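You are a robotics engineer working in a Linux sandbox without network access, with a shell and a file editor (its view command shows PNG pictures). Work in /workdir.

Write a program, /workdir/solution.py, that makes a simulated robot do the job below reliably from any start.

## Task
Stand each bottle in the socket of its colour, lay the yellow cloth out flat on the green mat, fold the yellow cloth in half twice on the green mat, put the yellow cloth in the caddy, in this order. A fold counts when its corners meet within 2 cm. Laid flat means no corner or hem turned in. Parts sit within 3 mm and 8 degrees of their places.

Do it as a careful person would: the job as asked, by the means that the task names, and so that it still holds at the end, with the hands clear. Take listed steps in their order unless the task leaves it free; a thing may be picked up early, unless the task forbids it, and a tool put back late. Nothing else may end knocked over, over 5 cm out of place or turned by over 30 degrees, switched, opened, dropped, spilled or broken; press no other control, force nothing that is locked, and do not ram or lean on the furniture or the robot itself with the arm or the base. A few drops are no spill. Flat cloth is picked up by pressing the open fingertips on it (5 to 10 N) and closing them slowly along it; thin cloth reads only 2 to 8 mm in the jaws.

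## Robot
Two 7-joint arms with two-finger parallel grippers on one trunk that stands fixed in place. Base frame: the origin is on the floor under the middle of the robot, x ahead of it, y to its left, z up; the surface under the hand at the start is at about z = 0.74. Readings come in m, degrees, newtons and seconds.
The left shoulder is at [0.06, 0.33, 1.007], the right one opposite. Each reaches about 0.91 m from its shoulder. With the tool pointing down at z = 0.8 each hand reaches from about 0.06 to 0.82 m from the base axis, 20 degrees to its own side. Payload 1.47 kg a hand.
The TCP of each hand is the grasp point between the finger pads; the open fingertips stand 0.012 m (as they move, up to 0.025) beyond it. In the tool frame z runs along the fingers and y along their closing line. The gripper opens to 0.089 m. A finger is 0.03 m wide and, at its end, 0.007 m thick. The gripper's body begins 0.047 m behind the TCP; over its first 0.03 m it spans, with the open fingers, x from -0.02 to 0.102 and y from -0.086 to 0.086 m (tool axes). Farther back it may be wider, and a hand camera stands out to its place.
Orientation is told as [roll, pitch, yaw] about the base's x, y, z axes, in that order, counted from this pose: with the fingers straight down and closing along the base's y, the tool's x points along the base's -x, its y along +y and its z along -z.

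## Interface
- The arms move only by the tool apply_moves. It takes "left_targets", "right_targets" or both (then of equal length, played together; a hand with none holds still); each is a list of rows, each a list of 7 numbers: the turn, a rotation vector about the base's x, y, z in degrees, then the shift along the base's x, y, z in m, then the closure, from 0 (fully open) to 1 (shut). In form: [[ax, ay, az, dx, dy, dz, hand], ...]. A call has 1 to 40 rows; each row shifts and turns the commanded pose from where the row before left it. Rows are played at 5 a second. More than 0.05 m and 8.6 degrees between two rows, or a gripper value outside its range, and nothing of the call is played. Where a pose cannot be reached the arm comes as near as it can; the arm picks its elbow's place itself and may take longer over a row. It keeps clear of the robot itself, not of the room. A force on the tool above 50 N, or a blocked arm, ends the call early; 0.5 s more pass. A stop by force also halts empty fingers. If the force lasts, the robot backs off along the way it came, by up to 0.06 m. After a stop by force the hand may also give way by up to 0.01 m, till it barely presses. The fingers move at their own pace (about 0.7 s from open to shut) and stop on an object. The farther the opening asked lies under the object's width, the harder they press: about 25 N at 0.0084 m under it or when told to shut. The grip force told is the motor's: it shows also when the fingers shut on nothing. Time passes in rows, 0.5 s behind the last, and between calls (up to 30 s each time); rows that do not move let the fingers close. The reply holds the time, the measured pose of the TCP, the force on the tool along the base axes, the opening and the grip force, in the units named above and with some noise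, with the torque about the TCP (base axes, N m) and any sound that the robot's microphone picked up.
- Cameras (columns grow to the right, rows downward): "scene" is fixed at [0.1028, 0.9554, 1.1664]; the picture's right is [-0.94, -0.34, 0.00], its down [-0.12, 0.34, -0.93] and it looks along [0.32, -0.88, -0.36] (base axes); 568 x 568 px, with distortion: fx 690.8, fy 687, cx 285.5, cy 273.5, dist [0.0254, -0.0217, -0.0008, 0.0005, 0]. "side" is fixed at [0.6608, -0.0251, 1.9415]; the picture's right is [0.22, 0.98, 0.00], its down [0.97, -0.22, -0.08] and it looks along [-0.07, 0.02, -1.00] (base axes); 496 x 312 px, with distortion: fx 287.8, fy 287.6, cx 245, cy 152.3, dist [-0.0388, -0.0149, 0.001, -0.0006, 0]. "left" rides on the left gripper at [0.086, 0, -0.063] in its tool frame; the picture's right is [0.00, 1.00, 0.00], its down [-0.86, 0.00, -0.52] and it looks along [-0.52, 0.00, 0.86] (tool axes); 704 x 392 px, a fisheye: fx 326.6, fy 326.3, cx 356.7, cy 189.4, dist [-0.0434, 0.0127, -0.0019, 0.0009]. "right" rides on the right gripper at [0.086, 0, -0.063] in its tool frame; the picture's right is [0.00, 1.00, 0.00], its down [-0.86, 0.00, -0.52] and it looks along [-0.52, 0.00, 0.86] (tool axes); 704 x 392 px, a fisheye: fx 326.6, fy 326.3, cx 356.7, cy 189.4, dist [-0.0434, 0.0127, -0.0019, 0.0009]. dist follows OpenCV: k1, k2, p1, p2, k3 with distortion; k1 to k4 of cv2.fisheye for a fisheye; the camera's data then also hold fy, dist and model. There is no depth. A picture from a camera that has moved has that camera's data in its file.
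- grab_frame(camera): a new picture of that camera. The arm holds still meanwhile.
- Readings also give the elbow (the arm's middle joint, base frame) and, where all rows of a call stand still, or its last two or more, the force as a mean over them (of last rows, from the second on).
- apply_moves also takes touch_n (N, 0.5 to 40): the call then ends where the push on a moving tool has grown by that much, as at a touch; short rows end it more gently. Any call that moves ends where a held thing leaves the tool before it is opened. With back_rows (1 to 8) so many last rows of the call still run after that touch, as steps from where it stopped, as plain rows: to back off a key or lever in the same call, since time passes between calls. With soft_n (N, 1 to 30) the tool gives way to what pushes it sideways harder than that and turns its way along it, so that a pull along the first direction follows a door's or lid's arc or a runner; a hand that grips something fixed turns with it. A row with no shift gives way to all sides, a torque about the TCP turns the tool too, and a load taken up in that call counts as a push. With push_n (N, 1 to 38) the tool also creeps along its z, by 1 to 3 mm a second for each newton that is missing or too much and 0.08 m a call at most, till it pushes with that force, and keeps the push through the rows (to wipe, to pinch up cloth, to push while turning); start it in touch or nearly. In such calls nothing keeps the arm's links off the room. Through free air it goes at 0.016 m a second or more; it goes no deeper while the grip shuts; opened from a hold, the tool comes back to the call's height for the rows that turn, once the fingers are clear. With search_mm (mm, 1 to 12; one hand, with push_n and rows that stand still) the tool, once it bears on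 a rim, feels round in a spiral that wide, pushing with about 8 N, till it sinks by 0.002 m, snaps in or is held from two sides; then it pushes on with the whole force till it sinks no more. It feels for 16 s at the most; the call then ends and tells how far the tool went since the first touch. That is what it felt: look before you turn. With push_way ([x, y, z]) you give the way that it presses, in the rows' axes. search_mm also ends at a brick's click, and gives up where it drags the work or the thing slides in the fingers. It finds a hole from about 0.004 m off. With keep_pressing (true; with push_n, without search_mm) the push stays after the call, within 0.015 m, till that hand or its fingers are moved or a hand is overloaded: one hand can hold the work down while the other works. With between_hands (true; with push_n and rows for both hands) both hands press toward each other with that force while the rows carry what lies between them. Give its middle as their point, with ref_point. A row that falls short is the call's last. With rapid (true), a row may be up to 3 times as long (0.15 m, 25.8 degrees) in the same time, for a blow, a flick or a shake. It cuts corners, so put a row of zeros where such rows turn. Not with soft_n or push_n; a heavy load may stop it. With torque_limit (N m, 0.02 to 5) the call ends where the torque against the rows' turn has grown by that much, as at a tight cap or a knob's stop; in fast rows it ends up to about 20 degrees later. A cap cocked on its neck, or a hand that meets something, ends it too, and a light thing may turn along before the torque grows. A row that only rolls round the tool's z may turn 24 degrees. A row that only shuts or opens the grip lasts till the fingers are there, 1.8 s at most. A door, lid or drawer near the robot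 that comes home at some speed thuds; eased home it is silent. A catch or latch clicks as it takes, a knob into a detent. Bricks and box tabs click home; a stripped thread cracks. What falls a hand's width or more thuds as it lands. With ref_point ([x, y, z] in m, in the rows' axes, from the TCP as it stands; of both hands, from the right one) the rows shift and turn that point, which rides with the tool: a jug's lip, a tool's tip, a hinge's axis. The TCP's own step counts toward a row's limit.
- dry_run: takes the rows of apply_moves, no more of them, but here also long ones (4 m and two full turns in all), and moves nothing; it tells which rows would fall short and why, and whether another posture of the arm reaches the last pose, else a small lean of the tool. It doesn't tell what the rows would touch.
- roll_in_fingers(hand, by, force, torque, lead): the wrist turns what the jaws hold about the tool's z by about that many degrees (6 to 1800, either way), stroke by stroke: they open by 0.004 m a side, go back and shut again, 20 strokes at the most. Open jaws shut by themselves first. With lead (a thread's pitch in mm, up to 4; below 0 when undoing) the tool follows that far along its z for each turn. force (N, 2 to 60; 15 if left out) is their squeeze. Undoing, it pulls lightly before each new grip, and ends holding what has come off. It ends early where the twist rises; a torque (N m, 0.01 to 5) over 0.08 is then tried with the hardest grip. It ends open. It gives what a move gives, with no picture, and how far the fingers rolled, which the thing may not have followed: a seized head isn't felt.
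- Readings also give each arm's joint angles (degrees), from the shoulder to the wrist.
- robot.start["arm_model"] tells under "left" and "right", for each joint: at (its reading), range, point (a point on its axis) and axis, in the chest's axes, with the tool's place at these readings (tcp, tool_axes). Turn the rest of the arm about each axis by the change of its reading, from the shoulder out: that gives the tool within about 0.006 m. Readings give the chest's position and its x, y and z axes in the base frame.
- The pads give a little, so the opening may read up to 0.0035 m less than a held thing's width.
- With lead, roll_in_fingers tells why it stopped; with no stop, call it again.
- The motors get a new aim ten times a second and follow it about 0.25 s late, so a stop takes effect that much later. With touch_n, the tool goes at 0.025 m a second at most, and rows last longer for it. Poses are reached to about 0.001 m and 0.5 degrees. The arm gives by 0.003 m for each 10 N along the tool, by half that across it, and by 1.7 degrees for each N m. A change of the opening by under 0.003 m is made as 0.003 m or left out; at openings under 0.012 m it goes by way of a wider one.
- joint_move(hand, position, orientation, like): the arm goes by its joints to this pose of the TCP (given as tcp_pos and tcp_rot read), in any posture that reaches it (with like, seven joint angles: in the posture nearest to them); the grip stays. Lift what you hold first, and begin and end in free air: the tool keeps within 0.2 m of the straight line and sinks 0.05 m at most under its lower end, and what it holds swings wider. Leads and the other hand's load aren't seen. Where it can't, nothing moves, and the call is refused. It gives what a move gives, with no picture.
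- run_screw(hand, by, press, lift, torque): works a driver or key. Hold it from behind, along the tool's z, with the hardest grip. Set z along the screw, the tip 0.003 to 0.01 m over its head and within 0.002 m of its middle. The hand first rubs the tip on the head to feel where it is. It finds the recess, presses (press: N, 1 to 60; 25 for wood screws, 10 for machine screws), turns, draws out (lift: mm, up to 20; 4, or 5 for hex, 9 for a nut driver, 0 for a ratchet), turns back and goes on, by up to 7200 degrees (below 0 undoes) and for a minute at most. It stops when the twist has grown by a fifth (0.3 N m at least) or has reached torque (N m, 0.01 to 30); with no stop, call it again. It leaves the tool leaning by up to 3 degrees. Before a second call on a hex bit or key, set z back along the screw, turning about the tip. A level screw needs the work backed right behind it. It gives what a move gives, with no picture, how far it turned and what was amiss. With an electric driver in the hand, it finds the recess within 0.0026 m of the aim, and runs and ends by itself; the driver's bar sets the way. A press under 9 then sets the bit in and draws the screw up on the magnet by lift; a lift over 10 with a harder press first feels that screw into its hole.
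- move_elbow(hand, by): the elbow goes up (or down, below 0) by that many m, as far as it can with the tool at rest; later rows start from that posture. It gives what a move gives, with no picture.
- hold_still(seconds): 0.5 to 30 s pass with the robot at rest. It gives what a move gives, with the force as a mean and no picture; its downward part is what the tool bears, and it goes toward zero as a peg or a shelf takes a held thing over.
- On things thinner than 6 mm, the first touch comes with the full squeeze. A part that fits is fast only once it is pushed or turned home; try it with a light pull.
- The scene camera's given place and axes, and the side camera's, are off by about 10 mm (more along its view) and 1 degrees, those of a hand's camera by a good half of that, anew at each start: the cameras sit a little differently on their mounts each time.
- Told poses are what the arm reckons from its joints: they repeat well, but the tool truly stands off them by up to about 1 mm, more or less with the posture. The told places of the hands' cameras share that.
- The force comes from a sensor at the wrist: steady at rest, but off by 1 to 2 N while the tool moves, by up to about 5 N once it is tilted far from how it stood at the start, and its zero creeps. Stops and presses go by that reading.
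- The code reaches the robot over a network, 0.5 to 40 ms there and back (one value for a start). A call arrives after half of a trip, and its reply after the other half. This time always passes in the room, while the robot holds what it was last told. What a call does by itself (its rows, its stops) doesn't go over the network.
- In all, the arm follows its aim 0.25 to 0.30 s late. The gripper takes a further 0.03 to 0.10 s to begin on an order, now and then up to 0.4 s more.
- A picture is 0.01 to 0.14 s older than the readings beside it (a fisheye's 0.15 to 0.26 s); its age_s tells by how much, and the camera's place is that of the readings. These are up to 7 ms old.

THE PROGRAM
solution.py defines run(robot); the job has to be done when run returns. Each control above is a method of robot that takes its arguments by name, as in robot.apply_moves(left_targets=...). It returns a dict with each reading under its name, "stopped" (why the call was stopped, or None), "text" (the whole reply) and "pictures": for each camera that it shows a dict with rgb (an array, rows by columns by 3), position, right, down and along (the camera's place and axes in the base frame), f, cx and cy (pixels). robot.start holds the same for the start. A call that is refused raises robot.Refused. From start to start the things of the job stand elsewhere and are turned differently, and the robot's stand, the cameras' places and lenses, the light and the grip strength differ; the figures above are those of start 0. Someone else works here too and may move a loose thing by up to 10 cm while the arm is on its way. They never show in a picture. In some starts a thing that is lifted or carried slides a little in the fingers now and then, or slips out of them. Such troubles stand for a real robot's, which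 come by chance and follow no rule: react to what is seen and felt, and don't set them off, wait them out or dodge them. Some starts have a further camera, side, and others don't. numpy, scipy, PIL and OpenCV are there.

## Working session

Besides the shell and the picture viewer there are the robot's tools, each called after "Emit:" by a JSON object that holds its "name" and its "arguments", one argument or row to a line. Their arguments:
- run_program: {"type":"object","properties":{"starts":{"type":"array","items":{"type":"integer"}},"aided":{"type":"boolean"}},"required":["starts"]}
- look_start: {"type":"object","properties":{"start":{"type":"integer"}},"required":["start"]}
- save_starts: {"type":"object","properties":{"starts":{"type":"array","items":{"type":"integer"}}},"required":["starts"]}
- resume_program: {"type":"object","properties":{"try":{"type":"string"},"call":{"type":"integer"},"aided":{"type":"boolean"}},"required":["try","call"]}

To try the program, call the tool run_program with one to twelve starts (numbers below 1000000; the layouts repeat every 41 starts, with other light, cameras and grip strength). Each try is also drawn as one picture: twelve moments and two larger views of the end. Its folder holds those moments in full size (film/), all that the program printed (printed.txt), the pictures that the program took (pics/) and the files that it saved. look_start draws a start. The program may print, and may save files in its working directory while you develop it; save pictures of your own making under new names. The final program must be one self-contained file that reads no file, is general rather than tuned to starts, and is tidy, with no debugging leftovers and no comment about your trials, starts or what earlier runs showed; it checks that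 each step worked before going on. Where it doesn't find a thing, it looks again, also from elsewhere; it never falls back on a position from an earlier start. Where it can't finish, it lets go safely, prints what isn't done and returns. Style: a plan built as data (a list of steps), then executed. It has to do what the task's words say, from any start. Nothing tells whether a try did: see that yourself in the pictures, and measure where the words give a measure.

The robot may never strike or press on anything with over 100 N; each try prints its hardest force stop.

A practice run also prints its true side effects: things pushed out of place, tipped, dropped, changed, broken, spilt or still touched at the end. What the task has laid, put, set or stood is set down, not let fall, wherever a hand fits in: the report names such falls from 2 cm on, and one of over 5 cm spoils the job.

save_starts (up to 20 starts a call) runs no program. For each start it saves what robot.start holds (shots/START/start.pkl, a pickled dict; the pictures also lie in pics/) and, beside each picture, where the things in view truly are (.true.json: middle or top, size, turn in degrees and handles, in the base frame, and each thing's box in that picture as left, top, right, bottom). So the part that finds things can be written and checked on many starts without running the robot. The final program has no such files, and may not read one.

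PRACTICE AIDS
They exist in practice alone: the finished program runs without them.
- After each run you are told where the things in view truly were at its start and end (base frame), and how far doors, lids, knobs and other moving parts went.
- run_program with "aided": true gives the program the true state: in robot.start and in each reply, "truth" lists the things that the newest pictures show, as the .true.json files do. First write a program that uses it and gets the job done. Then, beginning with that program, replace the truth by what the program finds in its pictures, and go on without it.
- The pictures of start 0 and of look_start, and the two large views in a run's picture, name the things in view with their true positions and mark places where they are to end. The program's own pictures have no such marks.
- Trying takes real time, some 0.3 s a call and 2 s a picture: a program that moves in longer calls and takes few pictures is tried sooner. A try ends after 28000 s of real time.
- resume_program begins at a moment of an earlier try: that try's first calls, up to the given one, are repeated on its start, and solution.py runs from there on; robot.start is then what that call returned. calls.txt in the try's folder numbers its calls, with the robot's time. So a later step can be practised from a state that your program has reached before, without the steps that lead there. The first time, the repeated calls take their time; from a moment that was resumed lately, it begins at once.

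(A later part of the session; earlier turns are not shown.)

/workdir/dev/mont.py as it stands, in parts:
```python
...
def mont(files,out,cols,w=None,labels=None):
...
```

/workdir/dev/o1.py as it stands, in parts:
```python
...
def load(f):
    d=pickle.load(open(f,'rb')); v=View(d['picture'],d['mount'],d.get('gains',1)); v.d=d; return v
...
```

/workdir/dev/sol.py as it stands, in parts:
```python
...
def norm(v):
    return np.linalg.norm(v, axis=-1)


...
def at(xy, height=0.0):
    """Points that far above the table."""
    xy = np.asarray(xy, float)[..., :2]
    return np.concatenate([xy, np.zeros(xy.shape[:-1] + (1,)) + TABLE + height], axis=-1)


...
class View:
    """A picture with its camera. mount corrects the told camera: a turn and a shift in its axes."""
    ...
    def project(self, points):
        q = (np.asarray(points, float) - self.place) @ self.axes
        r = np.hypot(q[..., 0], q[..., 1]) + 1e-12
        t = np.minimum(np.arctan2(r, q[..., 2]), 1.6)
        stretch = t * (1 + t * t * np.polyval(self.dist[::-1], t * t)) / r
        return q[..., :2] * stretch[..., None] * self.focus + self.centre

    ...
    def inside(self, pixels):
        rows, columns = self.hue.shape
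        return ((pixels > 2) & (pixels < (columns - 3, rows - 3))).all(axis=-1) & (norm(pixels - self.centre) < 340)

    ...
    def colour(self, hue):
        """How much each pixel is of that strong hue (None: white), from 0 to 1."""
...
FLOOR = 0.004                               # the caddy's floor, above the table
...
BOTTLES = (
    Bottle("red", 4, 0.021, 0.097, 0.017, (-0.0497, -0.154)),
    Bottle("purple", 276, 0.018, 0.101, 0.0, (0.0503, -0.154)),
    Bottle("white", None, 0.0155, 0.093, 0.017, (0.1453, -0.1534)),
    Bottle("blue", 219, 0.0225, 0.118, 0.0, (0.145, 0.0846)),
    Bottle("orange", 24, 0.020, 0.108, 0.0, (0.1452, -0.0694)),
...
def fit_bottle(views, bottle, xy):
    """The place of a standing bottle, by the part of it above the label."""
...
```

```bash
cd /workdir; cat dev/src/50_spread.py dev/src/20_caddy.py
```

```text
# ---------------------------------------------------------------- handling the cloth

CORNER_GAP, CORNER_DEPTH = 0.045, 0.016
HANG = 0.35                                 # fingertips that high hold a hem with the cloth clear of the table


def obstacles(job):
    """Points on the bottles, along the caddy's rim and on the jersey."""
    corners = caddy_corners(job.caddy)
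    rim = np.vstack([np.linspace(a, b, 25) for a, b in zip(corners, np.roll(corners, -1, axis=0))])
    return np.vstack([bottle_points(job.bottles), at(rim, RIM), at(rim, RIM / 2), at(job.jersey, 0.008)])


def lane(job):
    """The y of the middle of the strip of the mat that the cloth is worked on."""
    left, right = job.mat[1][1], caddy_corners(job.caddy)[:, 1].max()
    return max(left - 0.03 - CLOTH / 2, right + 0.06 + CLOTH / 2)


def pinch_pose(hand, xy, yaw, gap, points):
    """The pose of the open fingertips on the table round xy that leans least, or None."""
    for lean in sorted(range(-36, 37, 4), key=abs):
        pose = Pose(at(xy + heading(yaw) * np.clip(lean / 15, -1, 1) * 0.008, 0.015 * abs(np.sin(np.radians(lean)))),
                    yaw, lean * heading(yaw), gap)
        if slack(hand, pose) > 0.002 and yaw_fits(hand, pose) and clearance(pose, points) > 0.004:
            return pose
    return None


def touch_down(job, poses, force):
    job.arms.go({h: p.shifted(0.003 * UP) for h, p in poses.items()}, step=0.004, touch_n=3)
    job.arms.play({h: [[0] * 6 + [p.gap]] * 3 for h, p in poses.items()}, push_n=force, push_way=[0, 0, -1])


def press(job, poses, force, onward=()):
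    """Sets the fingertips on the cloth with that force, the elbows placed for the stations that follow."""
    arms = job.arms
    if None in poses.values():
        raise Trouble("the hands can't get at the cloth")
    arms.travel({h: above(h, p) for h, p in poses.items()})
    for hand, pose in poses.items():
        arms.tuck(hand, [pose, *(station[hand] for station in onward)])
    arms.go({h: [p.shifted(0.05 * UP), p.shifted(0.014 * UP)] for h, p in poses.items()})
    touch_down(job, poses, force)


def pinch(job, poses, onward=(), toward=np.zeros(2)):
    """Presses the open fingertips on the cloth and closes them slowly along it; the one toward that way stays put."""
    press(job, poses, 7.5, onward)
    gaps = (*np.arange(max(p.gap for p in poses.values()) - 0.004, 0.011, -0.004), 0.0)
    rows = [[0, 0, 0, *(toward * (0.002 if gap else 0.004)), 0, gap] for gap in gaps]
    job.arms.play({h: rows for h in poses}, push_n=7.5, push_way=[0, 0, -1])
    if not all(job.arms.holds(h) for h in poses):
        raise Trouble("the fingers missed the cloth")


def carry(job, stations, **options):
    """Takes the hands that hold the cloth through these stations."""
    hands = list(stations[0])
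    job.arms.go({h: [reachable(h, replace(s[h], gap=0.0)) for s in stations] for h in hands}, **options)
    if job.arms.lost or not all(job.arms.holds(h) for h in hands):
        raise Trouble("the cloth slipped from the fingers")


def drape(job, hand):
    """Lifts the cloth clear with one hand and lays it down lengthwise in the lane."""
    pose, near, y = job.arms.pose(hand), job.mat[0][0], lane(job) - 0.08 * (hand == "right")
    tips = (at(pose.tip, max(pose.tip[2] - TABLE, 0.3)), at((near + 0.06, y), 0.47), at((near + 0.09, y), 0.34),
            at((near + 0.3, y + 0.02), 0.025))
    job.aim, job.laid_by = vec(near + 0.17, y), []
    carry(job, [{hand: Pose(tip, pose.yaw)} for tip in tips], step=0.03)
    job.arms.set_gap([hand], 0.03, rest=1)


# ---------------------------------------------------------------- spreading the cloth

@dataclass
class Grasp:
    """Both hands' poses at two corners of the cloth, and their yaws once it hangs between them."""
    poses: dict
    yaws: dict
    corners: tuple
    worth: float


def corner_poses(hand, corner, turn, points):
    """Ways to pinch a corner that is then to be turned by about so much: (cost, pose, yaw at the end)."""
    for end in (90.0 * SIDE[hand], 270.0 * SIDE[hand]):
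        for skew in (0, -15, 15, -30, 30):
            centre = corner.place + CORNER_DEPTH * corner.inward
            pose = pinch_pose(hand, centre, end - turn + skew, CORNER_GAP, points)
            if pose:
                yield abs(skew) / 60 + (norm(pose.lean) / 36) ** 2 + 0.3 * (abs(end) > 180), pose, end


def plan_grasp(job, cloth):
    """The most promising two corners that the hands can pinch, or None. A hem that is turned in stays so unless a long side is taken."""
    points, corners = obstacles(job), [c for c in cloth.corners() if c.promise > -1]
    turned_in = cloth.area > 0.72 * CLOTH ** 2 and cloth.sides() @ (-1, -1, 1, 1) > 0.036
    shunned, options = across(cloth.length_way()) * turned_in, []
    for first, second in permutations(corners, 2):
        held = [any(norm(corner.place - xy) < 0.07 for xy in job.laid_by) for corner in (first, second)]
        worth = first.promise + second.promise + cloth.hem_promise(first, second) - 4 * all(held)
        worth -= 4 * abs(unit(second.place - first.place) @ shunned)
        options += [(worth, first, second, 1), (worth - 1.0, second, first, -1)]
    best = None
    for worth, right, left, face in sorted(options, key=lambda o: -o[0]):
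        swing = wrap(90 - bearing(left.place - right.place))
        if abs(swing) > 115 or (best and worth < best.worth):
            continue
        ways = []
        for hand, corner in zip(HANDS, (left, right)):
            turn = swing + wrap(90 + 90 * face - bearing(corner.inward) - swing, -45 * face * SIDE[hand])
            ways.append(list(corner_poses(hand, corner, turn, points)))
        for (a, p, p_end), (b, q, q_end) in sorted(((x, y) for x in ways[0] for y in ways[1]), key=lambda w: w[0][0] + w[1][0]):
            if min(clearance(p, gripper_points(q)), clearance(q, gripper_points(p))) > 0.02:
                value = worth - a - b - (swing / 115) ** 2
                if not best or value > best.worth:
                    best = Grasp({"left": p, "right": q}, {"left": p_end, "right": q_end}, (left, right), value)
                break
    return best


def between_hands(yaws, x, y, span, height, turn=0, roll=0, lean=0):
    """Poses for the hands that hold a hem across the table: turned outward, leaning inward and back."""
    return {h: reachable(h, Pose(at((x, y + SIDE[h] * span / 2), height), yaws[h] + SIDE[h] * turn,
                                 vec(-lean, -SIDE[h] * roll), 0.0)) for h in HANDS}


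def spread(job, grasp):
    """Lifts the cloth by two corners, draws it taut, and pulls it onto the table over the front edge."""
    arms, near, y = job.arms, job.mat[0][0], lane(job)
    pinch(job, grasp.poses, [between_hands(grasp.yaws, 0.40, y, span, HANG, roll=28) for span in (0.2, 0.38)])
    hem = grasp.poses["left"].tip - grasp.poses["right"].tip
    eased = {h: arms.pose(h).shifted(-0.015 * SIDE[h] * unit(hem)) for h in HANDS}
    carry(job, [{h: p.shifted(lift * UP) for h, p in eased.items()} for lift in (0.02, 0.08)], step=0.03)
    span = np.clip(norm(hem) - 0.04, 0.19, 0.3)
    carry(job, [between_hands(grasp.yaws, 0.40, y, span, HANG, roll=28)])
    carry(job, [between_hands(grasp.yaws, 0.40, y, 0.44, HANG, roll=28)], step=0.003, touch_n=2)
    span = norm(arms.pose("left").tip - arms.pose("right").tip) - 0.008
    y += max(span - CLOTH, 0) / 3
    depth = CLOTH + 0.042 if span < CLOTH + 0.02 else 0.8 * CLOTH
    job.aim = vec(near + depth - CLOTH / 2, y)
    stations = [(-0.05, HANG - 0.03, 0, 28, 0), (-0.05, min(depth, CLOTH) - 0.10, 0, 28, 0), (0.07, 0.11, 20, 20, 5),
                (depth - 0.10, 0.06, 40, 10, -5), (depth - 0.02, 0.03, 45, 0, -25), (depth - 0.03, 0.014, 45, 0, -30)]
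    carry(job, [between_hands(grasp.yaws, near + x, y, span, *rest) for x, *rest in stations], step=0.03)
    job.laid_by = [arms.pose(h).tip[:2] for h in HANDS]
    arms.set_gap(HANDS, 0.04, rest=1)
    arms.go({h: reachable(h, arms.pose(h).shifted(0.06 * UP)) for h in HANDS}, step=0.02)


def shake_out(job, corners, depth, gap):
    """Lifts the cloth by the first of these corners that a hand gets at, else by its middle, and lays it down anew."""
    points = obstacles(job)
    spots = [(c.place + depth * c.inward, bearing(c.inward)) for c in corners]
    spots += [(job.cloth.middle, way) for way in (0, 45, 90, 135)]
    poses = ((hand, pinch_pose(hand, xy, wrap(way + 90 + flip, 180 * SIDE[hand]), gap, points))
             for xy, way in spots for hand in HANDS for flip in (0, 180))
    hand, pose = next(((h, p) for h, p in poses if p), ("left", None))
    job.rest(OTHER[hand])
    pinch(job, {hand: pose})
    drape(job, hand)


def unfold(job):
    """Takes the top layer alone, by a narrow pinch at the loose corner, so that the folds fall open."""
    job.folded, job.spreads = False, []
    shake_out(job, sorted(job.cloth.corners(), key=lambda c: c.place[0]), 0.028, 0.03)


def draw_back(job, length):
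    """Presses on the two near corners and draws the cloth toward the robot, so that the far ones trail out flat."""
    cloth, box = job.cloth, job.cloth.box()
    left, right = sorted(box[np.argsort(box[:, 0])[:2]], key=lambda corner: -corner[1])
    way = across(unit(left - right))
    poses = {h: reachable(h, Pose(at(corner + 0.035 * unit(cloth.middle - corner)), bearing(way * -1) + 90 * SIDE[h], gap=0.0))
             for h, corner in zip(HANDS, (left, right))}
    press(job, poses, 3)
    job.arms.play({h: [[0, 0, 0, *(way * length / 8), 0, 0]] * 8 for h in HANDS}, push_n=3, push_way=[0, 0, -1])


def iron(job, corner, flaw):
    """Holds the cloth down with one fingertip while the other one, as the hand opens, strokes a corner out."""
    arms, inward, points = job.arms, unit(job.cloth.middle - corner), obstacles(job)
    stroke = min(2 * flaw + 0.028, 0.072)
    holding, yaws = corner + (stroke + 0.014) * inward, bearing(inward) + np.arange(-630, 631, 180)
    ends = ((hand, pinch_pose(hand, holding - (0.012 + stroke) / 2 * inward, yaw, 0.012 + stroke, points))
            for hand in HANDS for yaw in sorted(yaws, key=lambda y: abs(y - arms.pose(hand).yaw)))
    hand, end = next(((h, p) for h, p in ends if p), ("left", None))
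    job.rest(OTHER[hand])
    job.rise(hand, height=HOVER)
    press(job, {hand: end and end.shifted(np.append(stroke / 2 * inward, 0), gap=0.012)}, 6)
    rows = [[0, 0, 0, *(-0.002 * inward), 0, gap] for gap in np.arange(0.016, end.gap + 0.001, 0.004)]
    arms.play({hand: rows}, push_n=6, push_way=[0, 0, -1])


def flatten(job):
    """Does what brings the cloth nearer to lying flat."""
    cloth = job.cloth
    if job.folded and cloth.area < 0.7 * CLOTH ** 2:
        return unfold(job)
    if cloth.fits(CLOTH, CLOTH, 0.025, 0.02, 0.045) and job.touch_ups < 3:
        job.touch_ups += 1
        flawed = [(corner, flaw) for corner, flaw in cloth.corner_flaws() if flaw > 0.007]
        room = min(cloth.box()[:, 0].min() - job.mat[0][0] - 0.015, 0.045)
        if room > 0.012 and job.touch_ups == 1:
            draw_back(job, room)
        else:
            for corner, flaw in flawed:
                iron(job, corner, flaw)
        return
    if cloth.area > 0.93 * CLOTH ** 2:
        job.laid_by = []
    job.touch_ups = job.pulls = 0
    job.spreads.append(cloth.area)
    stuck = len(job.spreads) > 3 and max(job.spreads[-3:]) < min(job.spreads[-4] + 0.03 * CLOTH ** 2, 0.93 * CLOTH ** 2)
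    grasp = None if stuck else plan_grasp(job, cloth)
    if grasp:
        spread(job, grasp)
    else:
        corners = sorted(cloth.corners(), key=lambda c: -c.promise)
        job.spreads += [0.0] * 3
        shake_out(job, corners[len(job.spreads) % max(len(corners), 1):], CORNER_DEPTH, CORNER_GAP)


def on_mat(job):
    box = job.cloth.box()
    return ((box > job.mat[0] - 0.008) & (box < job.mat[1] + 0.008)).all()


def lies_flat(job):
    """The more has been tried, the less is asked of the corners' tips."""
    flaw = 0.008 + 0.001 * job.touch_ups + min(0.001 * len(job.spreads), 0.005)
    return on_mat(job) and job.cloth.fits(CLOTH, CLOTH, 0.010, 0.014, flaw)


def skew(cloth):
    """The ends of the shorter diagonal of the cloth's box, the left one first, and by how much it is shorter."""
    box = cloth.box()
    short, long = sorted((box[[k, k + 2]] for k in (0, 1)), key=lambda ends: norm(ends[0] - ends[1]))
    return short[np.argsort(-short[:, 1])], norm(long[0] - long[1]) - norm(short[0] - short[1])


def pull_square(job):
    """Presses on both ends of the shorter diagonal and draws them apart."""
    (ends, lack), points = skew(job.cloth), obstacles(job)
    way, poses = unit(ends[0] - ends[1]), {}
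    for hand, end in zip(HANDS, ends):
        xy = end - 0.05 * SIDE[hand] * way
        options = (pinch_pose(hand, xy, easy_yaw(hand, xy) + turn, 0.0, points) for turn in (0, 30, -30, 60, -60))
        poses[hand] = next(filter(None, options), None)
    job.pulls += 1
    press(job, poses, 4)
    stroke = (0.7 * lack + 0.009) / 2
    job.arms.play({h: [[0, 0, 0, *(SIDE[h] * way * stroke / 6), 0, 0]] * 6 for h in HANDS}, push_n=4, push_way=[0, 0, -1])


def lies_square(job):
    return lies_flat(job) and skew(job.cloth)[1] < 0.005 + 0.002 * job.pulls


# ---------------------------------------------------------------- seeing the caddy and the bottles

FLOOR = 0.004                               # the caddy's floor, above the table
RIM = 0.031                                 # the top of the sockets and of the tray's wall
TRAY = vec(0.105, 0.116)                    # half the tray's inside; the caddy's axes start at its middle
CADDY_BOX = (vec(-0.109, -0.192), vec(0.181, 0.120))


@dataclass(frozen=True)
class Bottle:
    name: str
    hue: float
    radius: float
    height: float                           # of its cap's top
    nozzle: float
    socket: tuple                           # in the caddy's axes

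    @property
    def shoulder(self):
        return self.height - 0.0225

    @property
    def top(self):
        return self.height + self.nozzle

    @property
    def profile(self):
        """Circles (height, radius) that make up its shape."""
        return np.array([*((z, self.radius) for z in np.linspace(0.001, self.shoulder, 16)),
                         (self.shoulder + 0.0055, 0.87 * self.radius),
                         *((self.height - z, 0.011) for z in (0.0115, 0.008, 0.004, 0.0))])


BOTTLES = (
    Bottle("red", 4, 0.021, 0.097, 0.017, (-0.0497, -0.154)),
    Bottle("purple", 276, 0.018, 0.101, 0.0, (0.0503, -0.154)),
    Bottle("white", None, 0.0155, 0.093, 0.017, (0.1453, -0.1534)),
    Bottle("blue", 219, 0.0225, 0.118, 0.0, (0.145, 0.0846)),
    Bottle("orange", 24, 0.020, 0.108, 0.0, (0.1452, -0.0694)),
    Bottle("green", 132, 0.0155, 0.093, 0.017, (0.1452, 0.0086)),
)
SOCKET_PLAY, SOCKET_WALL = 0.0017, 0.0033


def in_caddy(caddy, local):
    """Base-frame places of points given in the axes of the caddy (x, y, yaw)."""
    return caddy[:2] + turned(local, caddy[2])


def caddy_corners(caddy):
    (x0, y0), (x1, y1) = CADDY_BOX
    return in_caddy(caddy, np.array([(x0, y0), (x1, y0), (x1, y1), (x0, y1)]))


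def circles(base, axis, profile, count=40):
    """Points on circles round an axis, and their outward directions."""
    first = unit(np.cross(axis, vec(0.3, 1, 0.01)))
    around = heading(np.arange(count) * 360.0 / count) @ np.array([first, np.cross(axis, first)])
    points = base + profile[:, :1, None] * axis + profile[:, 1:, None] * around
    return points.reshape(-1, 3), np.tile(around, (len(profile), 1))


def depth_in_discs(view, points, base, axis, profile):
    """How far inside each circle the line of sight to each point passes."""
    rays = points - view.place
    reach = ((base - view.place) @ axis + profile[:, 0]) / (rays @ axis)[:, None]
    crossings = view.place + reach[..., None] * rays[:, None]
    return profile[:, 1] - norm(crossings - base - profile[:, :1] * axis)


def outline(view, base, profile, axis=UP):
    """Points on the outline of a turned shape as the view sees it, and their outward directions."""
    points, outward = circles(base, axis, profile)
    free = depth_in_discs(view, points, base, axis, profile).max(axis=1) < 0.0001
    return points[free], outward[free]


def socket_outline(view, base, bottle):
    """The outline of a socket and of the floor seen through it."""
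    inner = bottle.radius + SOCKET_PLAY
    points, outward = outline(view, base, np.array([(z, inner + SOCKET_WALL) for z in np.linspace(0, RIM - FLOOR, 6)]))
    bore = np.array([(0, inner), (RIM - FLOOR, inner)])
    edge, away = circles(base, UP, bore)
    open_ = depth_in_discs(view, edge, base, UP, bore).min(axis=1) > -0.0001
    return np.vstack([points, edge[open_]]), np.vstack([outward, -away[open_]])


def measure_edges(view, hue, points, outward, reach):
    """Finds where the colour ends near each point. Gives which were found, their pixels and normals."""
    pixels = view.project(points)
    tangent = np.cross(outward, UP)
    normals = unit(across(view.project(points + 0.001 * tangent) - pixels))
    normals *= np.sign(((view.project(points + 0.001 * outward) - pixels) * normals).sum(axis=1))[:, None]
    steps = np.arange(-reach - 2, reach + 2.1, 0.5)
    line = pixels[:, None] + steps[:, None] * normals[:, None]
    rgb = sample(view.rgb, line)
    if hue is None:
        strength = rgb.min(axis=2)
    else:
        tint = cv2.cvtColor(np.float32([[[hue, 1, 1]]]), cv2.COLOR_HSV2RGB)[0, 0]
        strength = rgb @ unit(tint - tint.mean())
    drop = strength[:, :-4] - strength[:, 4:]
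    own = sample(view.colour(hue), line)
    best = np.argmax(drop * np.exp(-0.5 * (steps[2:-2] / reach) ** 2), axis=1).clip(2, drop.shape[1] - 3)
    rows = np.arange(len(best))
    before, middle, after = (drop[rows, best + k] for k in (-1, 0, 1))
    bend = np.maximum(2 * middle - before - after, 1e-6)
    offset = steps[best + 2] + 0.5 * np.clip(0.5 * (after - before) / bend, -1, 1)
    found = (middle > 10) & (own[rows, best - 1] > 0.4) & (own[rows, best + 6] < 0.5) & view.inside(pixels)
    return found, pixels + offset[:, None] * normals, normals


def spot_caddy(views):
    """The rough pose of the caddy, by its six rings, or None."""
    grid = Grid((0.15, -0.5), (1.0, 0.6), 0.003)
    pixels = [v.project(at(grid.xy, RIM)) for v in views]
    maps = []
    for bottle in BOTTLES:
        r = bottle.radius + SOCKET_PLAY
        scores = []
        for view, px in zip(views, pixels):
            own = sample(view.colour(bottle.hue), px)
            scores.append(grid.ring_mean(own, r - 0.002, r + 0.004) - 0.5 * grid.ring_mean(own, 0, 0.5 * r)
                          - grid.ring_mean(own, r + 0.012, r + 0.020))
        maps.append(ndimage.gaussian_filter(ndimage.maximum_filter(np.max(scores, axis=0).clip(0), 5), 1.5))
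    best = (0.0, None)
    for yaw in range(0, 360, 3):
        total = sum(np.roll(m, np.round(-turned(b.socket, yaw) / grid.cell).astype(int), (0, 1))
                    for m, b in zip(maps, BOTTLES))
        xy, score = grid.peak(total)
        if score > best[0]:
            best = (score, vec(*xy, yaw))
    return best[1]


def fit_caddy(views, caddy, mounts=(), reaches=(9, 4, 2.5)):
    """Refines the caddy's pose, and these camera mounts with it. Gives the pose and the count of edges that agree."""
    def unpack(x):
        for k, mount in enumerate(mounts):
            mount[:] = x[4 + 6 * k:10 + 6 * k]
        return x[:3]

    def misfit(x):
        pose = unpack(x)
        parts = [((view.project(at(in_caddy(pose, local[:, :2]), local[:, 2:])) - pixels) * normals).sum(axis=1) + x[3]
                 for view, local, pixels, normals in edges]
        return np.concatenate([*parts, (x - start)[:4] / vec(0.02, 0.02, 5, 1), x[4:] / spread])

    spread = np.tile([0.009] * 3 + [0.005] * 3, len(mounts))
    x = start = np.concatenate([caddy, [0.0], *mounts])
    for reach in reaches:
        edges = []
        for view in views:
            rows = []
            for bottle in BOTTLES:
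                points, outward = socket_outline(view, at(in_caddy(x[:3], bottle.socket), FLOOR), bottle)
                found, pixels, normals = measure_edges(view, bottle.hue, points, outward, reach)
                local = np.column_stack([turned(points[:, :2] - x[:2], -x[2]), points[:, 2] - TABLE])
                rows.append(np.hstack([local, pixels, normals])[found])
            edges.append((view, *np.split(np.vstack(rows), [3, 5], axis=1)))
        fit = least_squares(misfit, x, loss="cauchy", f_scale=reach / 4, x_scale="jac")
        x = fit.x
        unpack(x)
    return x[:3], int((abs(fit.fun[:-len(x)]) < 1).sum())


def fit_place(views, hue, shape, xy, reaches=(9, 4, 2.5)):
    """Refines the place of a thing whose outline shape(view, xy) gives. Also gives the share that agrees."""
    def misfit(x):
        parts = [((view.project(points + vec(*x[:2], 0)) - pixels) * normals).sum(axis=1) + x[2]
                 for view, points, pixels, normals in edges]
        return np.concatenate([*parts, x / vec(0.01, 0.01, 0.1)])

    for reach in reaches:
        edges, expected = [], 0
        for view in views:
            points, outward = shape(view, xy)
            found, pixels, normals = measure_edges(view, hue, points, outward, reach)
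            edges.append((view, points[found], pixels[found], normals[found]))
            expected += view.inside(pixels).sum()
        fit = least_squares(misfit, np.zeros(3), loss="cauchy", f_scale=reach / 4, x_scale="jac")
        xy = xy + fit.x[:2]
    return xy, (abs(fit.fun[:-3]) < 1.5).sum() / max(expected, 12)


def fit_bottle(views, bottle, xy):
    """The place of a standing bottle, by the part of it above the label."""
    def shape(view, xy):
        points, outward = outline(view, at(xy, FLOOR), bottle.profile)
        upper = points[:, 2] > TABLE + FLOOR + bottle.shoulder - (0.035 if bottle.hue is None else 0.008)
        return points[upper], outward[upper]

    return fit_place(views, bottle.hue, shape, xy)


def find_bottles(views, near, within):
    """The places of the standing bottles that these views show within that distance of a point."""
    grid = Grid(np.asarray(near) - within, np.asarray(near) + within, 0.003)
    taken = [np.zeros(v.hue.shape, np.uint8) for v in views]
    places = {}
    for bottle in sorted(BOTTLES, key=lambda b: b.hue is None):
        score, r = 0, bottle.radius
        for view, mask in zip(views, taken):
            own = view.colour(bottle.hue) * (mask == 0 if bottle.hue is None else 1)
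            shoulder = sample(own, view.project(at(grid.xy, FLOOR + bottle.shoulder + 0.004)))
            cap = sample(own, view.project(at(grid.xy, FLOOR + bottle.height)))
            score = score + (grid.ring_mean(shoulder, 0, 0.85 * r) * grid.ring_mean(cap, 0, 0.009)
                             - grid.ring_mean(shoulder, r + 0.004, r + 0.011)).clip(0)
        tries = []
        for _ in range(3):
            xy, value = grid.peak(score)
            if value > 0.15:
                tries.append(fit_bottle(views, bottle, xy))
            score = score * (norm(grid.xy - xy) > 0.015)
        xy, share = max(tries, key=lambda t: t[1], default=(None, 0))
        if share > 0.35:
            places[bottle] = xy
            for view, mask in zip(views, taken):
                shape = view.project(circles(at(xy, FLOOR), UP, bottle.profile + (0, 0.002))[0])
                cv2.fillConvexPoly(mask, cv2.convexHull(np.int32(shape)), 1)
    return {b: places[b] for b in BOTTLES if b in places}
```

```bash
cd /workdir; ls runs | tail -30; grep -v '^==' runs/126_start140/printed.txt | cut -c1-170 | head -60; echo; grep '^#' runs/126_start135/printed.txt | cut -c1-170 | head -40
```

```text
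124_start44
125_start44
126_start132
126_start133
126_start134
126_start135
126_start136
126_start137
126_start138
126_start139
126_start140
126_start141
126_start142
126_start143
127_start138
128_start138
129_start138
130_start138
131_start138
132_start133
133_start143
134_start133
135_start143
136_start143
137_start138
138_start143
139_start138
140_start133
141_start143
142_start143
# TROUBLE survey a bottle is not to be seen ['red', 'purple', 'white', 'blue', 'green']
# TROUBLE survey a bottle is not to be seen ['red', 'purple', 'white', 'blue', 'green']
# TROUBLE stand_bottle the white bottle is not where it was t177
# TROUBLE stand_bottle the white bottle is not where it was t227
# TROUBLE survey a bottle is not to be seen ['red', 'purple', 'white', 'blue', 'green']
# TROUBLE stand_bottle the white bottle is not where it was t325
# TROUBLE stand_bottle the white bottle is not where it was t371
# TROUBLE survey a bottle is not to be seen ['red', 'purple', 'white', 'blue', 'green']
# TROUBLE stand_bottle the white bottle is not where it was t455
# TROUBLE stand_bottle the white bottle is not where it was t508
# TROUBLE survey a bottle is not to be seen ['red', 'purple', 'white', 'blue', 'green']
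# TROUBLE stand_bottle the white bottle is not where it was t607
# TROUBLE survey a bottle is not to be seen ['red', 'purple', 'white', 'blue', 'green']
# TROUBLE stand_bottle stopped in row 9 (right hand): the arm was blocked (forearm on somethi t807
# TROUBLE survey stopped in row 3 (right hand): the arm was blocked (forearm on something outside); the commanded pose is now the measured one []
# TROUBLE survey stopped in row 3 (right hand): the arm was blocked (forearm on something outside); the commanded pose is now the measured one []
Not done: stand each bottle in its socket
Not done: make room for the cloth
Not done: lay the cloth out flat
Not done: pull the cloth square
Not done: fold the cloth in half
Not done: turn the folded strip
Not done: fold the cloth in half again
Not done: even out the corners
Not done: put the caddy back in its place
Not done: put the cloth in the caddy
# real 1091

# look 24 stand_bottle A0.32 |0.32 z 1 1 1 1 t237
# look 28 make_room A0.32 |0.32 z 1 1 1 1 t264
# look 30 spread(3,2) A1.02 box 308 313 314 315 f25 s17 |0.99 z 1 3 1 22 d 282 293 393 450 t309
# look 34+ draw_back A1.02 box 310 312 315 316 f24 s17 |0.98 z 1 3 1 22 d 283 296 395 451 t325
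# look 36 iron A1.03 box 313 314 314 316 f20 s11 |0.99 z 1 3 1 25 d 294 302 411 451 t347
# look 38 iron A1.04 box 313 315 316 316 f12 s10 |1.00 z 1 3 1 25 d 305 309 426 450 t370
# look 40 spread(2,1) A1.02 box 306 307 315 322 f16 s7 |0.97 z 1 8 10 22 d 291 296 411 440 t420
# look 44+ draw_back A1.04 box 313 315 316 318 f13 s11 |1.00 z 1 9 1 22 d 301 304 417 447 t449
# look 46 iron A1.05 box 313 314 319 320 f8 s9 |1.00 z 1 7 1 22 d 304 311 432 447 t470
# look 48 flatten A1.05 box 312 315 317 320 f8 s9 |1.00 z 1 7 1 22 d 304 311 432 447 t472
# look 50 spread(2,1) A1.02 box 308 312 312 321 f14 s6 |0.98 z 1 8 1 22 d 296 300 414 440 t514
# look 52 draw_back A1.05 box 314 315 316 319 f14 s6 |1.00 z 1 9 1 22 d 303 304 420 446 t537
# real 852
```

```bash
cd /workdir; cat dev/dbg.py | head -80; ls runs/126_start140 runs/126_start140/pics | head -60; cat dev/scn2.py; cat dev/res.py dev/snap.py dev/sl.py dev/z4.py
```

```text
# ---- development logging (not part of the final program)
import time as _time, pickle as _pickle
_play, _look = Arms.play, Arms.look
_T0 = _time.time()
def _log_play(self, rows, **options):
    t = _time.time(); guess = {}
    for h, r in rows.items():
        q = self.angles(h); tcp, ax = self.chain[h].solve(q)[:2]
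        for row in r:
            tcp = tcp + row[3:6]; ax = Rotation.from_rotvec(row[:3], degrees=True).as_matrix() @ ax; q = self.chain[h].track(q, tcp, ax)
        guess[h] = self.chain[h].solve(q)[3][1][1:].round(2)
    try:
        _play(self, rows, **options)
    finally:
        L = self.reply
        x = [l[:100] for l in L['text'].split('\n') if not any(l.startswith(k) for k in ('time_s', 'left_', 'right_', 'chest', 'stops so', 'hardest press', 'left joints allow', 'right joints allow')) and 'as was asked' not in l]
        if VERBOSE or x:
            print('   . n%d t%.1f r%.0f' % (len(next(iter(rows.values()))), L['time_s'], _time.time() - t),
                  *['%s%s y%.0f l%s F%s g%.1f b%s p%s' % (h[0], self.pose(h).tip.round(4).tolist(), self.pose(h).yaw, self.pose(h).lean.round().tolist(), L[h + '_force'], L[h + '_finger_gap'] * 1000, self.chain[h].solve(self.angles(h))[3][1][1:].round(2), guess[h]) for h in rows],
                  'TOUCH' if self.touched else '', *x)
def _log_look(self, hand):
    r = self.robot.grab_frame(camera=hand)
    self.truth = r.get('truth')
    self.count = getattr(self, 'count', 0) + 1
    if hand not in self.gains: self.gains[hand] = white_balance(r['pictures'][hand]['rgb'])
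    v = View(r['pictures'][hand], self.mount[hand], self.gains[hand]); v.truth = self.truth; v.number = self.count
    if SAVE:
        _pickle.dump(dict(picture=r['pictures'][hand], hand=hand, mount=self.mount[hand].copy(), gains=self.gains[hand], truth=self.truth, t=self.reply['time_s'],
                          state={k: x for k, x in self.reply.items() if k not in ('pictures', 'truth')}), open('v%03d.pkl' % self.count, 'wb'))
    return v
_tuck = Arms.tuck
def _log_tuck(self, hand, way):
    q = self.angles(hand); t = _time.time(); t0 = self.reply['time_s']
    n = _tuck(self, hand, way)
    if VERBOSE and self.reply['time_s'] != t0:
        print('   . tuck', hand, q.round().tolist(), self.angles(hand).round().tolist(), self.chain[hand].solve(self.angles(hand))[3].round(2).tolist(), 't%.1f r%.0f' % (self.reply['time_s'], _time.time() - t), self.reply['stopped'] or '')
    return n
Arms.tuck = _log_tuck
Arms.play, Arms.look = _log_play, _log_look
VERBOSE, SAVE = True, True
def true_thing(truth, name):
    if isinstance(truth, dict): truth = truth.get('things', truth)
    return next((t for t in truth or [] if t['name'] == name), None)
def spy(arms, cam='scene'):
    r = arms.robot.grab_frame(camera=cam)
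    c = true_thing(r.get('truth'), 'yellow cloth')
    if c: print('   CLOTH', c['own_corners'], c['lies_open'], c['top_z'])
    return c

import sys as _sys
class _Quiet:
    """sends everything to log.txt; only lines that start with # are printed"""
    def __init__(self): self.f = open('log.txt', 'w'); self.out = _sys.stdout; self.line = ''
    def write(self, s):
        self.f.write(s); self.f.flush(); self.line += s
        while '\n' in self.line:
            l, self.line = self.line.split('\n', 1)
            if l.startswith(('#', 'Not done')): self.out.write(l + '\n'); self.out.flush()
    def flush(self): pass
_sys.stdout = _Quiet()
np.set_printoptions(suppress=True, precision=4, linewidth=200)
def revive(robot, run):
    """a Job with the mounts and caddy of an earlier run"""
    import glob, re
    job = Job(robot)
    for f in sorted(glob.glob('/workdir/runs/%s/v*.pkl' % run))[8:]:
        d = _pickle.load(open(f, 'rb')); job.arms.mount[d['hand']][:] = d['mount']; job.arms.gains[d['hand']] = d.get('gains', np.ones(3))
    return job
def which(robot, runs):
    """the earlier run that this resumed one continues"""
    import os
    s = os.getcwd().split('start')[-1]
    return next(r for r in runs if r.endswith('start' + s))
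runs/126_start140:
calls.txt
film
film.png
log.txt
pics
printed.txt
solution.py
v001.pkl
v002.pkl
v003.pkl
v004.pkl
v005.pkl
v006.pkl
v007.pkl
v008.pkl
v009.pkl
v010.pkl
v011.pkl
v012.pkl
v013.pkl
v014.pkl
v015.pkl
v016.pkl
v017.pkl
v018.pkl
v019.pkl
v020.pkl
v021.pkl
v022.pkl
v023.pkl
v024.pkl
v025.pkl
v026.pkl
v027.pkl
v028.pkl
v029.pkl
v030.pkl
v031.pkl
v032.pkl
v033.pkl
v034.pkl
v035.pkl
v036.pkl
v037.pkl
v038.pkl
v039.pkl
v040.pkl
v041.pkl
v042.pkl
v043.pkl
v044.pkl
v045.pkl
v046.pkl
v047.pkl
v048.pkl
v049.pkl
v050.pkl
v051.pkl
v052.pkl
import glob,cv2,sys,json,numpy as np
from mont import mont
# scn2.py cols run[:slice] : scene pictures cut round the cloth
ims=[]
for r in sys.argv[2:]:
    r,_,sl=r.partition(':'); fs=[f for f in sorted(glob.glob('/workdir/runs/%s*/pics/*.png'%r),key=lambda f:int(f.split('/')[-1].split('_')[0])) if 'scene' in f]
    if sl: fs=eval('fs[%s]'%sl)
    for f in fs:
        im=cv2.imread(f); h=cv2.cvtColor(im,cv2.COLOR_BGR2HSV); m=(abs(h[...,0].astype(int)-23)<5)&(h[...,1]>150)
        n,l,st,c=cv2.connectedComponentsWithStats(np.uint8(m)); 
        x,y=(c[1+np.argmax(st[1:,4])] if n>1 else (284,284)); x=int(np.clip(x,110,458)); y=int(np.clip(y,110,458))
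        ims.append(cv2.resize(im[y-110:y+110,x-110:x+110],(300,300),interpolation=cv2.INTER_CUBIC))
mont([np.uint8(255*(i/255.)**0.8) for i in ims],'m1.png',int(sys.argv[1]))
def bottles_stand(job): return True
def resumed(robot, run):
    """a Job as the run had it"""
    import glob
    job=revive(robot,run); job.arms.truth=None
    ds=[_pickle.load(open(f,'rb')) for f in sorted(glob.glob('/workdir/runs/%s/v*.pkl'%run))[:8]]
    views=[View(d['picture'],job.arms.mount[d['hand']],d.get('gains',1)) for d in ds]
    job.caddy=job.home=fit_caddy(views,spot_caddy(views[:2]))[0]; job.mat=find_mat(views[:2]); job.bottles=find_bottles(views[2:],job.caddy[:2],0.3)
    job.aim=vec(job.mat[0][0]+0.13,lane(job))
    return job
def snap(job):
    r=job.arms.robot.grab_frame(camera='scene'); c=true_thing(r.get('truth'),'yellow cloth')
    if c: print('# ',(np.array(c['own_corners'])-job.arms.pose('left').tip).round(3).tolist())
RUN=int(_os.getcwd().split('/')[-1].split('_')[0]) if _os.getcwd().split('/')[-1][0].isdigit() else 0
def corners_now(job):
    r=job.arms.robot.grab_frame(camera='scene'); c=true_thing(r.get('truth'),'yellow cloth')
    return None if not c else np.array(c['own_corners'])
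def snap(job,tag,hand='left'):
    k=corners_now(job); p=job.arms.pose(hand)
    if k is not None: print('# ',tag,'g%.1f'%(job.arms.gap(hand)*1000),*[','.join('%d'%round(1000*x) for x in c-p.tip) for c in k],'D%d'%(1000*norm(k[:,None]-k).max()))
def saved_look(job,run,a):
    ds=[_pickle.load(open('/workdir/runs/%s/v%03d.pkl'%(run,k),'rb')) for k in (a,a+1)]
    job.cloth=Cloth([View(d['picture'],d['mount'],d.get('gains',1)) for d in ds],job.mat); job.aim=job.cloth.middle
_carry=carry
def carry(job,st,**o):
    _carry(job,st,**o); snap(job,'carried')
def go(robot):
    run={138:'126_start138',133:'126_start133',143:'126_start143'}[START]
    job=resumed(robot,run); LAST[0]='even_out'
    if not has_room(job): job.caddy=job.caddy-vec(0,room_wanted(job),0)
    job.bottles={b:in_caddy(job.caddy,b.socket) for b in BOTTLES}
    saved_look(job,run,{138:46,133:48,143:54}[START]); snap(job,'first')
    stow(job); LAST[0]='stow'; job.look_at_cloth(); print('# stowed',stowed(job),caddy_is_back(job))

def run(robot):
    try: go(robot)
    except Trouble as e: print('# TROUBLE',e, open('log.txt').read().split('\n')[-2][-150:])
_sg=Arms.set_gap
def _sgap(self,hands,gap,rest=0):
    t=self.reply['time_s']; _sg(self,hands,gap,rest)
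    if gap==0: print('# shut %.1f in %.1fs'%(1000*self.gap(hands[0]),self.reply['time_s']-t))
Arms.set_gap=_sgap
```

```bash
cd /workdir/dev; cat > q1.py <<'E'
import pickle,sys,glob,numpy as np,cv2
from sol import *
from mont import mont
run='126_start140'
fs=sorted(glob.glob('/workdir/runs/%s/v*.pkl'%run))
ds=[pickle.load(open(f,'rb')) for f in fs[:30]]
for t in ds[0]['truth'] if not isinstance(ds[0]['truth'],dict) else ds[0]['truth']['things']:
    print(t['name'],{k:t[k] for k in t if k in('middle','top','turn_deg','centre')})
mont([d['picture']['rgb'][...,::-1] for d in ds[:8]],'m1.png',3)
for k,d in enumerate(ds): print(k+1,d['hand'],round(d['t']),np.round(d['picture']['position'],2))
E
python3 q1.py; cat mont.py
```

```text
bike wash bottle {'centre': [0.519, -0.042, 0.803]}
wet lube bottle {'centre': [0.528, -0.12, 0.799]}
chain cleaner bottle {'centre': [0.52, -0.194, 0.798]}
dry lube bottle {'centre': [0.418, -0.197, 0.799]}
frame polish bottle {'centre': [0.424, -0.125, 0.794]}
tyre sealant bottle {'centre': [0.413, -0.045, 0.801]}
yellow cloth {'centre': [0.495, 0.326, 0.759]}
green mat {'top': [0.56, 0.125, 0.74]}
caddy {'top': [0.463, -0.119, 0.744]}
care caddy {'centre': [0.428, -0.085, 0.755]}
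folded red jersey {'centre': [0.455, -0.375, 0.771]}
folded red jersey {'centre': [0.465, -0.371, 0.75]}
red junior jersey {'centre': [0.773, 0.349, 0.772]}
1 left 6 [0.56 0.25 1.17]
2 right 6 [ 0.56 -0.15  1.17]
3 right 12 [ 0.42 -0.16  1.05]
4 right 16 [ 0.44 -0.07  1.05]
5 right 21 [ 0.41 -0.05  1.05]
6 left 28 [0.42 0.04 1.05]
7 left 32 [ 0.44 -0.01  1.05]
8 left 35 [ 0.41 -0.05  1.05]
9 left 43 [0.5  0.19 1.17]
10 right 43 [ 0.5  -0.21  1.17]
11 right 50 [ 0.4  -0.19  1.05]
12 right 54 [ 0.42 -0.1   1.05]
13 right 59 [ 0.39 -0.08  1.05]
14 left 66 [0.4  0.04 1.05]
15 left 69 [ 0.42 -0.01  1.05]
16 left 73 [ 0.39 -0.05  1.05]
17 left 80 [0.61 0.3  1.17]
18 right 80 [ 0.61 -0.1   1.17]
19 right 88 [ 0.46 -0.14  1.05]
20 right 91 [ 0.47 -0.05  1.05]
21 right 96 [ 0.44 -0.03  1.05]
22 left 105 [0.46 0.04 1.05]
23 left 109 [ 0.47 -0.01  1.05]
24 left 112 [ 0.44 -0.05  1.05]
25 right 123 [0.46 0.03 0.97]
26 right 148 [0.55 0.11 0.97]
27 right 150 [ 0.45 -0.04  0.97]
28 right 174 [0.43 0.12 0.97]
29 right 177 [ 0.49 -0.15  0.97]
30 left 184 [0.56 0.25 1.17]
import sys,cv2,numpy as np
def mont(files,out,cols,w=None,labels=None):
    ims=[cv2.imread(f) if isinstance(f,str) else f for f in files]
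    if w is None: w=ims[0].shape[1]
    h=int(ims[0].shape[0]*w/ims[0].shape[1])
    ims=[cv2.resize(i,(w,h),interpolation=cv2.INTER_AREA) for i in ims]
    for k,i in enumerate(ims):
        cv2.putText(i,str(labels[k]) if labels else str(k),(4,16),0,0.55,(255,0,255),2)
    while len(ims)%cols: ims.append(np.zeros_like(ims[0]))
    cv2.imwrite(out,np.vstack([np.hstack(ims[r:r+cols]) for r in range(0,len(ims),cols)]))
if __name__=='__main__':
    mont(sys.argv[4:],sys.argv[1],int(sys.argv[2]),int(sys.argv[3]),[f.split('/')[-1][:-4] for f in sys.argv[4:]])
```

View /workdir/dev/m1.png

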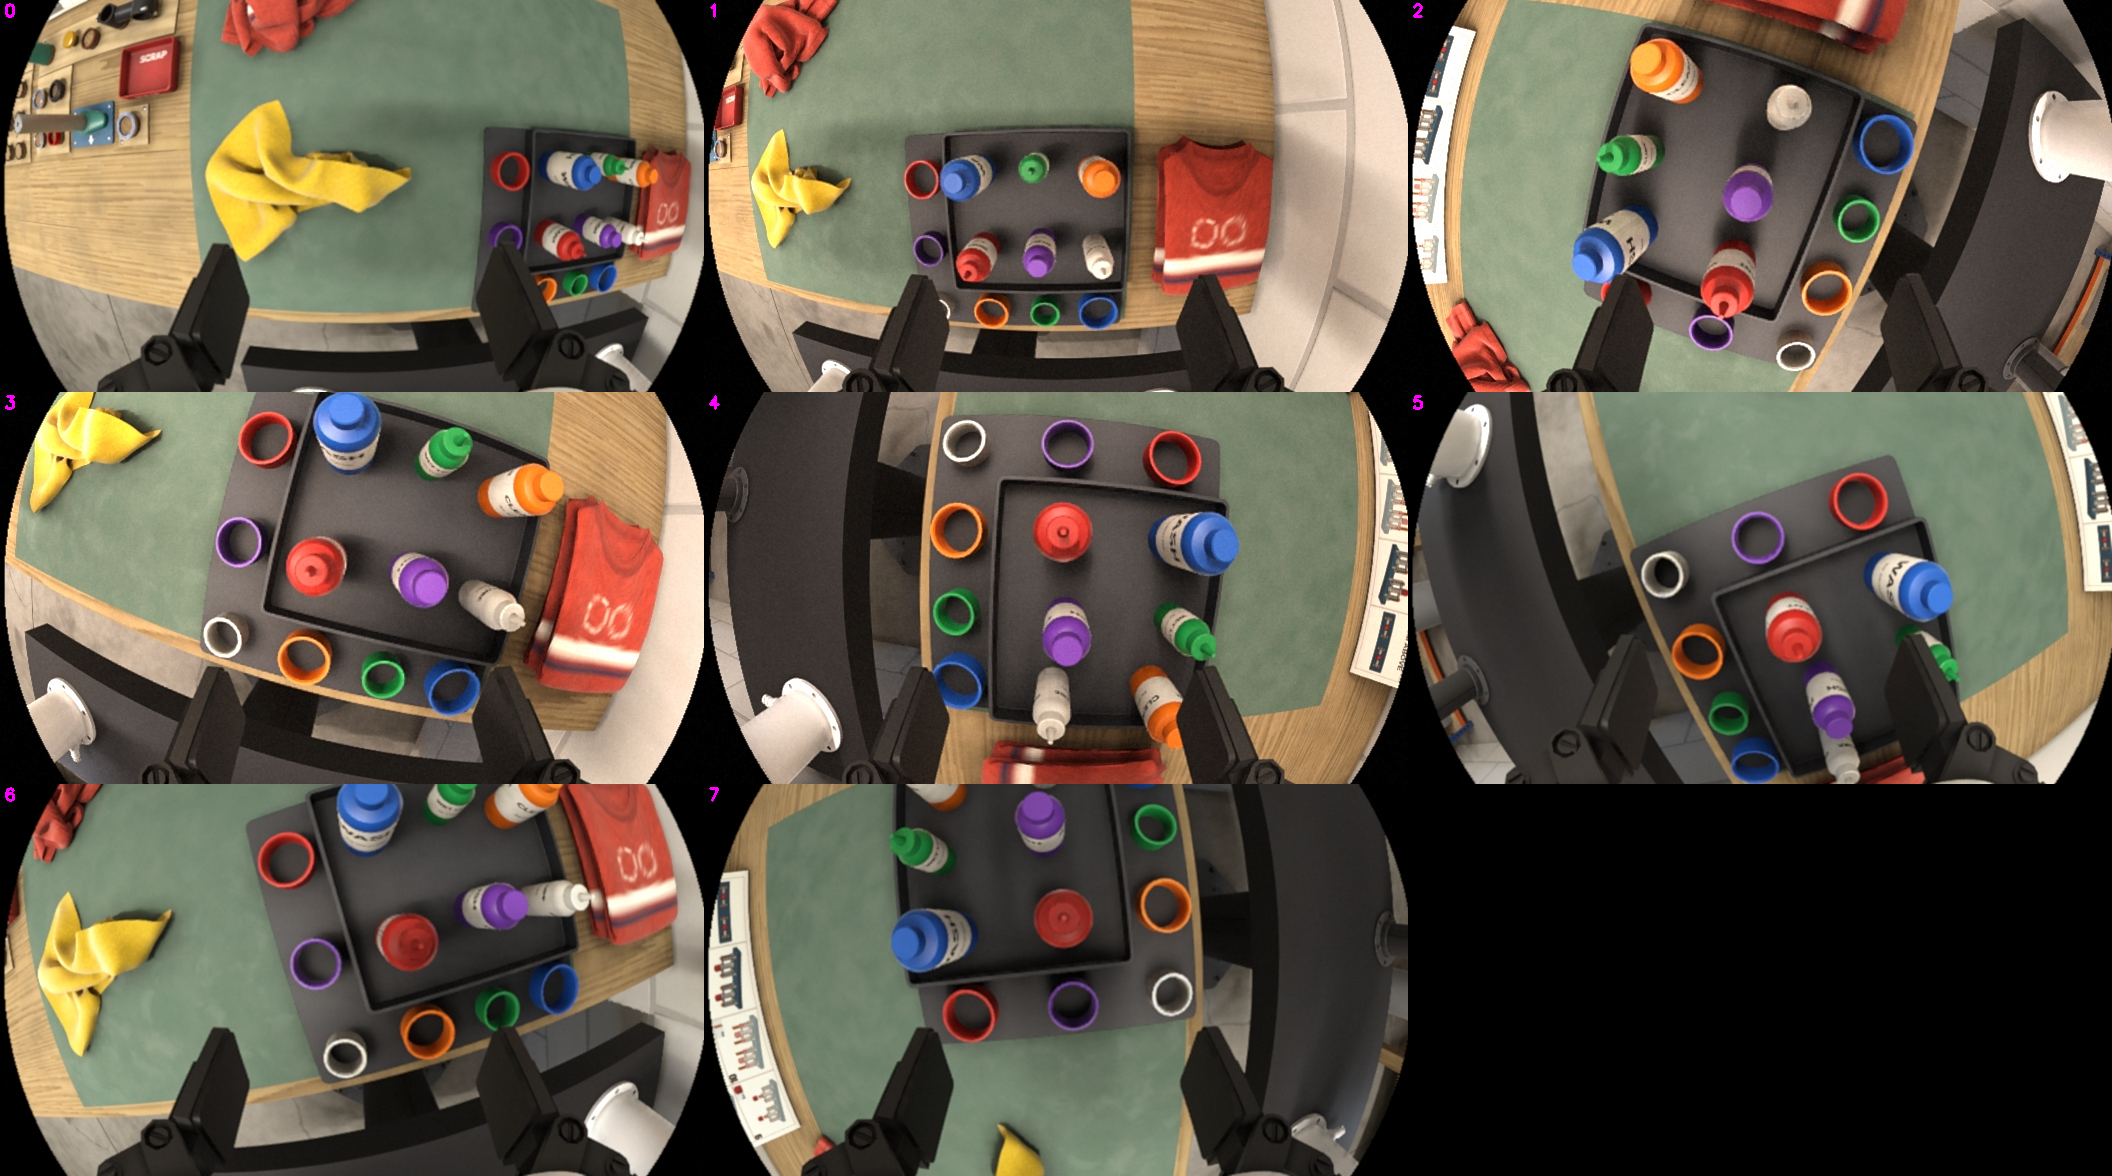

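```bash
cd /workdir/dev; cat > q1.py <<'E'
import pickle,sys,glob,numpy as np,cv2
from sol import *
from mont import mont
run='126_start140'
fs=sorted(glob.glob('/workdir/runs/%s/v*.pkl'%run))
ds=[pickle.load(open(f,'rb')) for f in fs[:30]]
def tt(d,n):
    T=d['truth'] if not isinstance(d['truth'],dict) else d['truth']['things']
    return next((np.array(t['centre']) for t in T if t['name']==n),None)
mounts={d['hand']:d['mount'] for d in ds[24:30]}
ims=[]
for k in (2,3,4,5,6,7,28):
    d=ds[k]; v=View(d['picture'],mounts[d['hand']],d['gains'])
    o=''
    for n,b in (('chain cleaner bottle',BOTTLES[4]),('dry lube bottle',BOTTLES[2])):
        xy=tt(d,n)
        if xy is None: continue
        xy=xy[:2]
        px=v.project(at(xy+(0.006,0),FLOOR+b.height)).astype(int)
        if v.inside(px): o+=' %s raw%s h%.0f s%.2f v%.2f own%.2f'%(b.name,d['picture']['rgb'][px[1],px[0]],v.hue[px[1],px[0]],v.sat[px[1],px[0]],v.val[px[1],px[0]],v.colour(b.hue)[px[1],px[0]])
        p,s=fit_bottle([v],b,xy); o+=' fit %.1f %.2f'%(1000*norm(p-xy),s)
    print(k,d['gains'].round(2),'%.2f'%v.mat_level,o)
    if k in(2,3,28): ims+=[v.rgb[...,::-1],np.uint8(255*np.dstack([v.colour(None),v.colour(24)*0.5,v.colour(24)]))]
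mont(ims,'m1.png',2)
E
python3 q1.py
```

```text
2 [0.94 1.   0.99] 0.64  orange raw[255 190  79] h41 s0.68 v0.94 own0.00 fit 0.9 0.27 white raw[232 205 179] h43 s0.18 v0.85 own0.94 fit 1.4 0.19
3 [0.94 1.   0.99] 0.63  orange raw[255 174  67] h38 s0.72 v0.93 own0.00 fit 0.9 0.60 white raw[253 227 200] h45 s0.16 v0.93 own1.00 fit 1.1 0.39
4 [0.94 1.   0.99] 0.51  orange raw[33 28 24] h30 s0.24 v0.13 own0.00 fit 1.1 0.45 white raw[225 203 178] h46 s0.16 v0.82 own1.00 fit 0.6 0.81
5 [1.   1.   0.97] 0.55  orange raw[19 17 15] h30 s0.20 v0.08 own0.00 fit 0.0 0.00 white raw[173 162 143] h41 s0.20 v0.68 own0.60 fit 1.8 0.23
6 [1.   1.   0.97] 0.56  fit 0.6 0.79 white raw[249 247 227] h58 s0.11 v0.97 own1.00 fit 0.6 0.54
7 [1.   1.   0.97] 0.49  fit 0.0 0.00 fit 0.0 0.00
28 [0.94 1.   0.99] 0.67  orange raw[254 144  43] h31 s0.82 v0.93 own1.00 fit 1.3 0.88 white raw[240 216 188] h46 s0.17 v0.89 own0.99 fit 0.9 0.27
```

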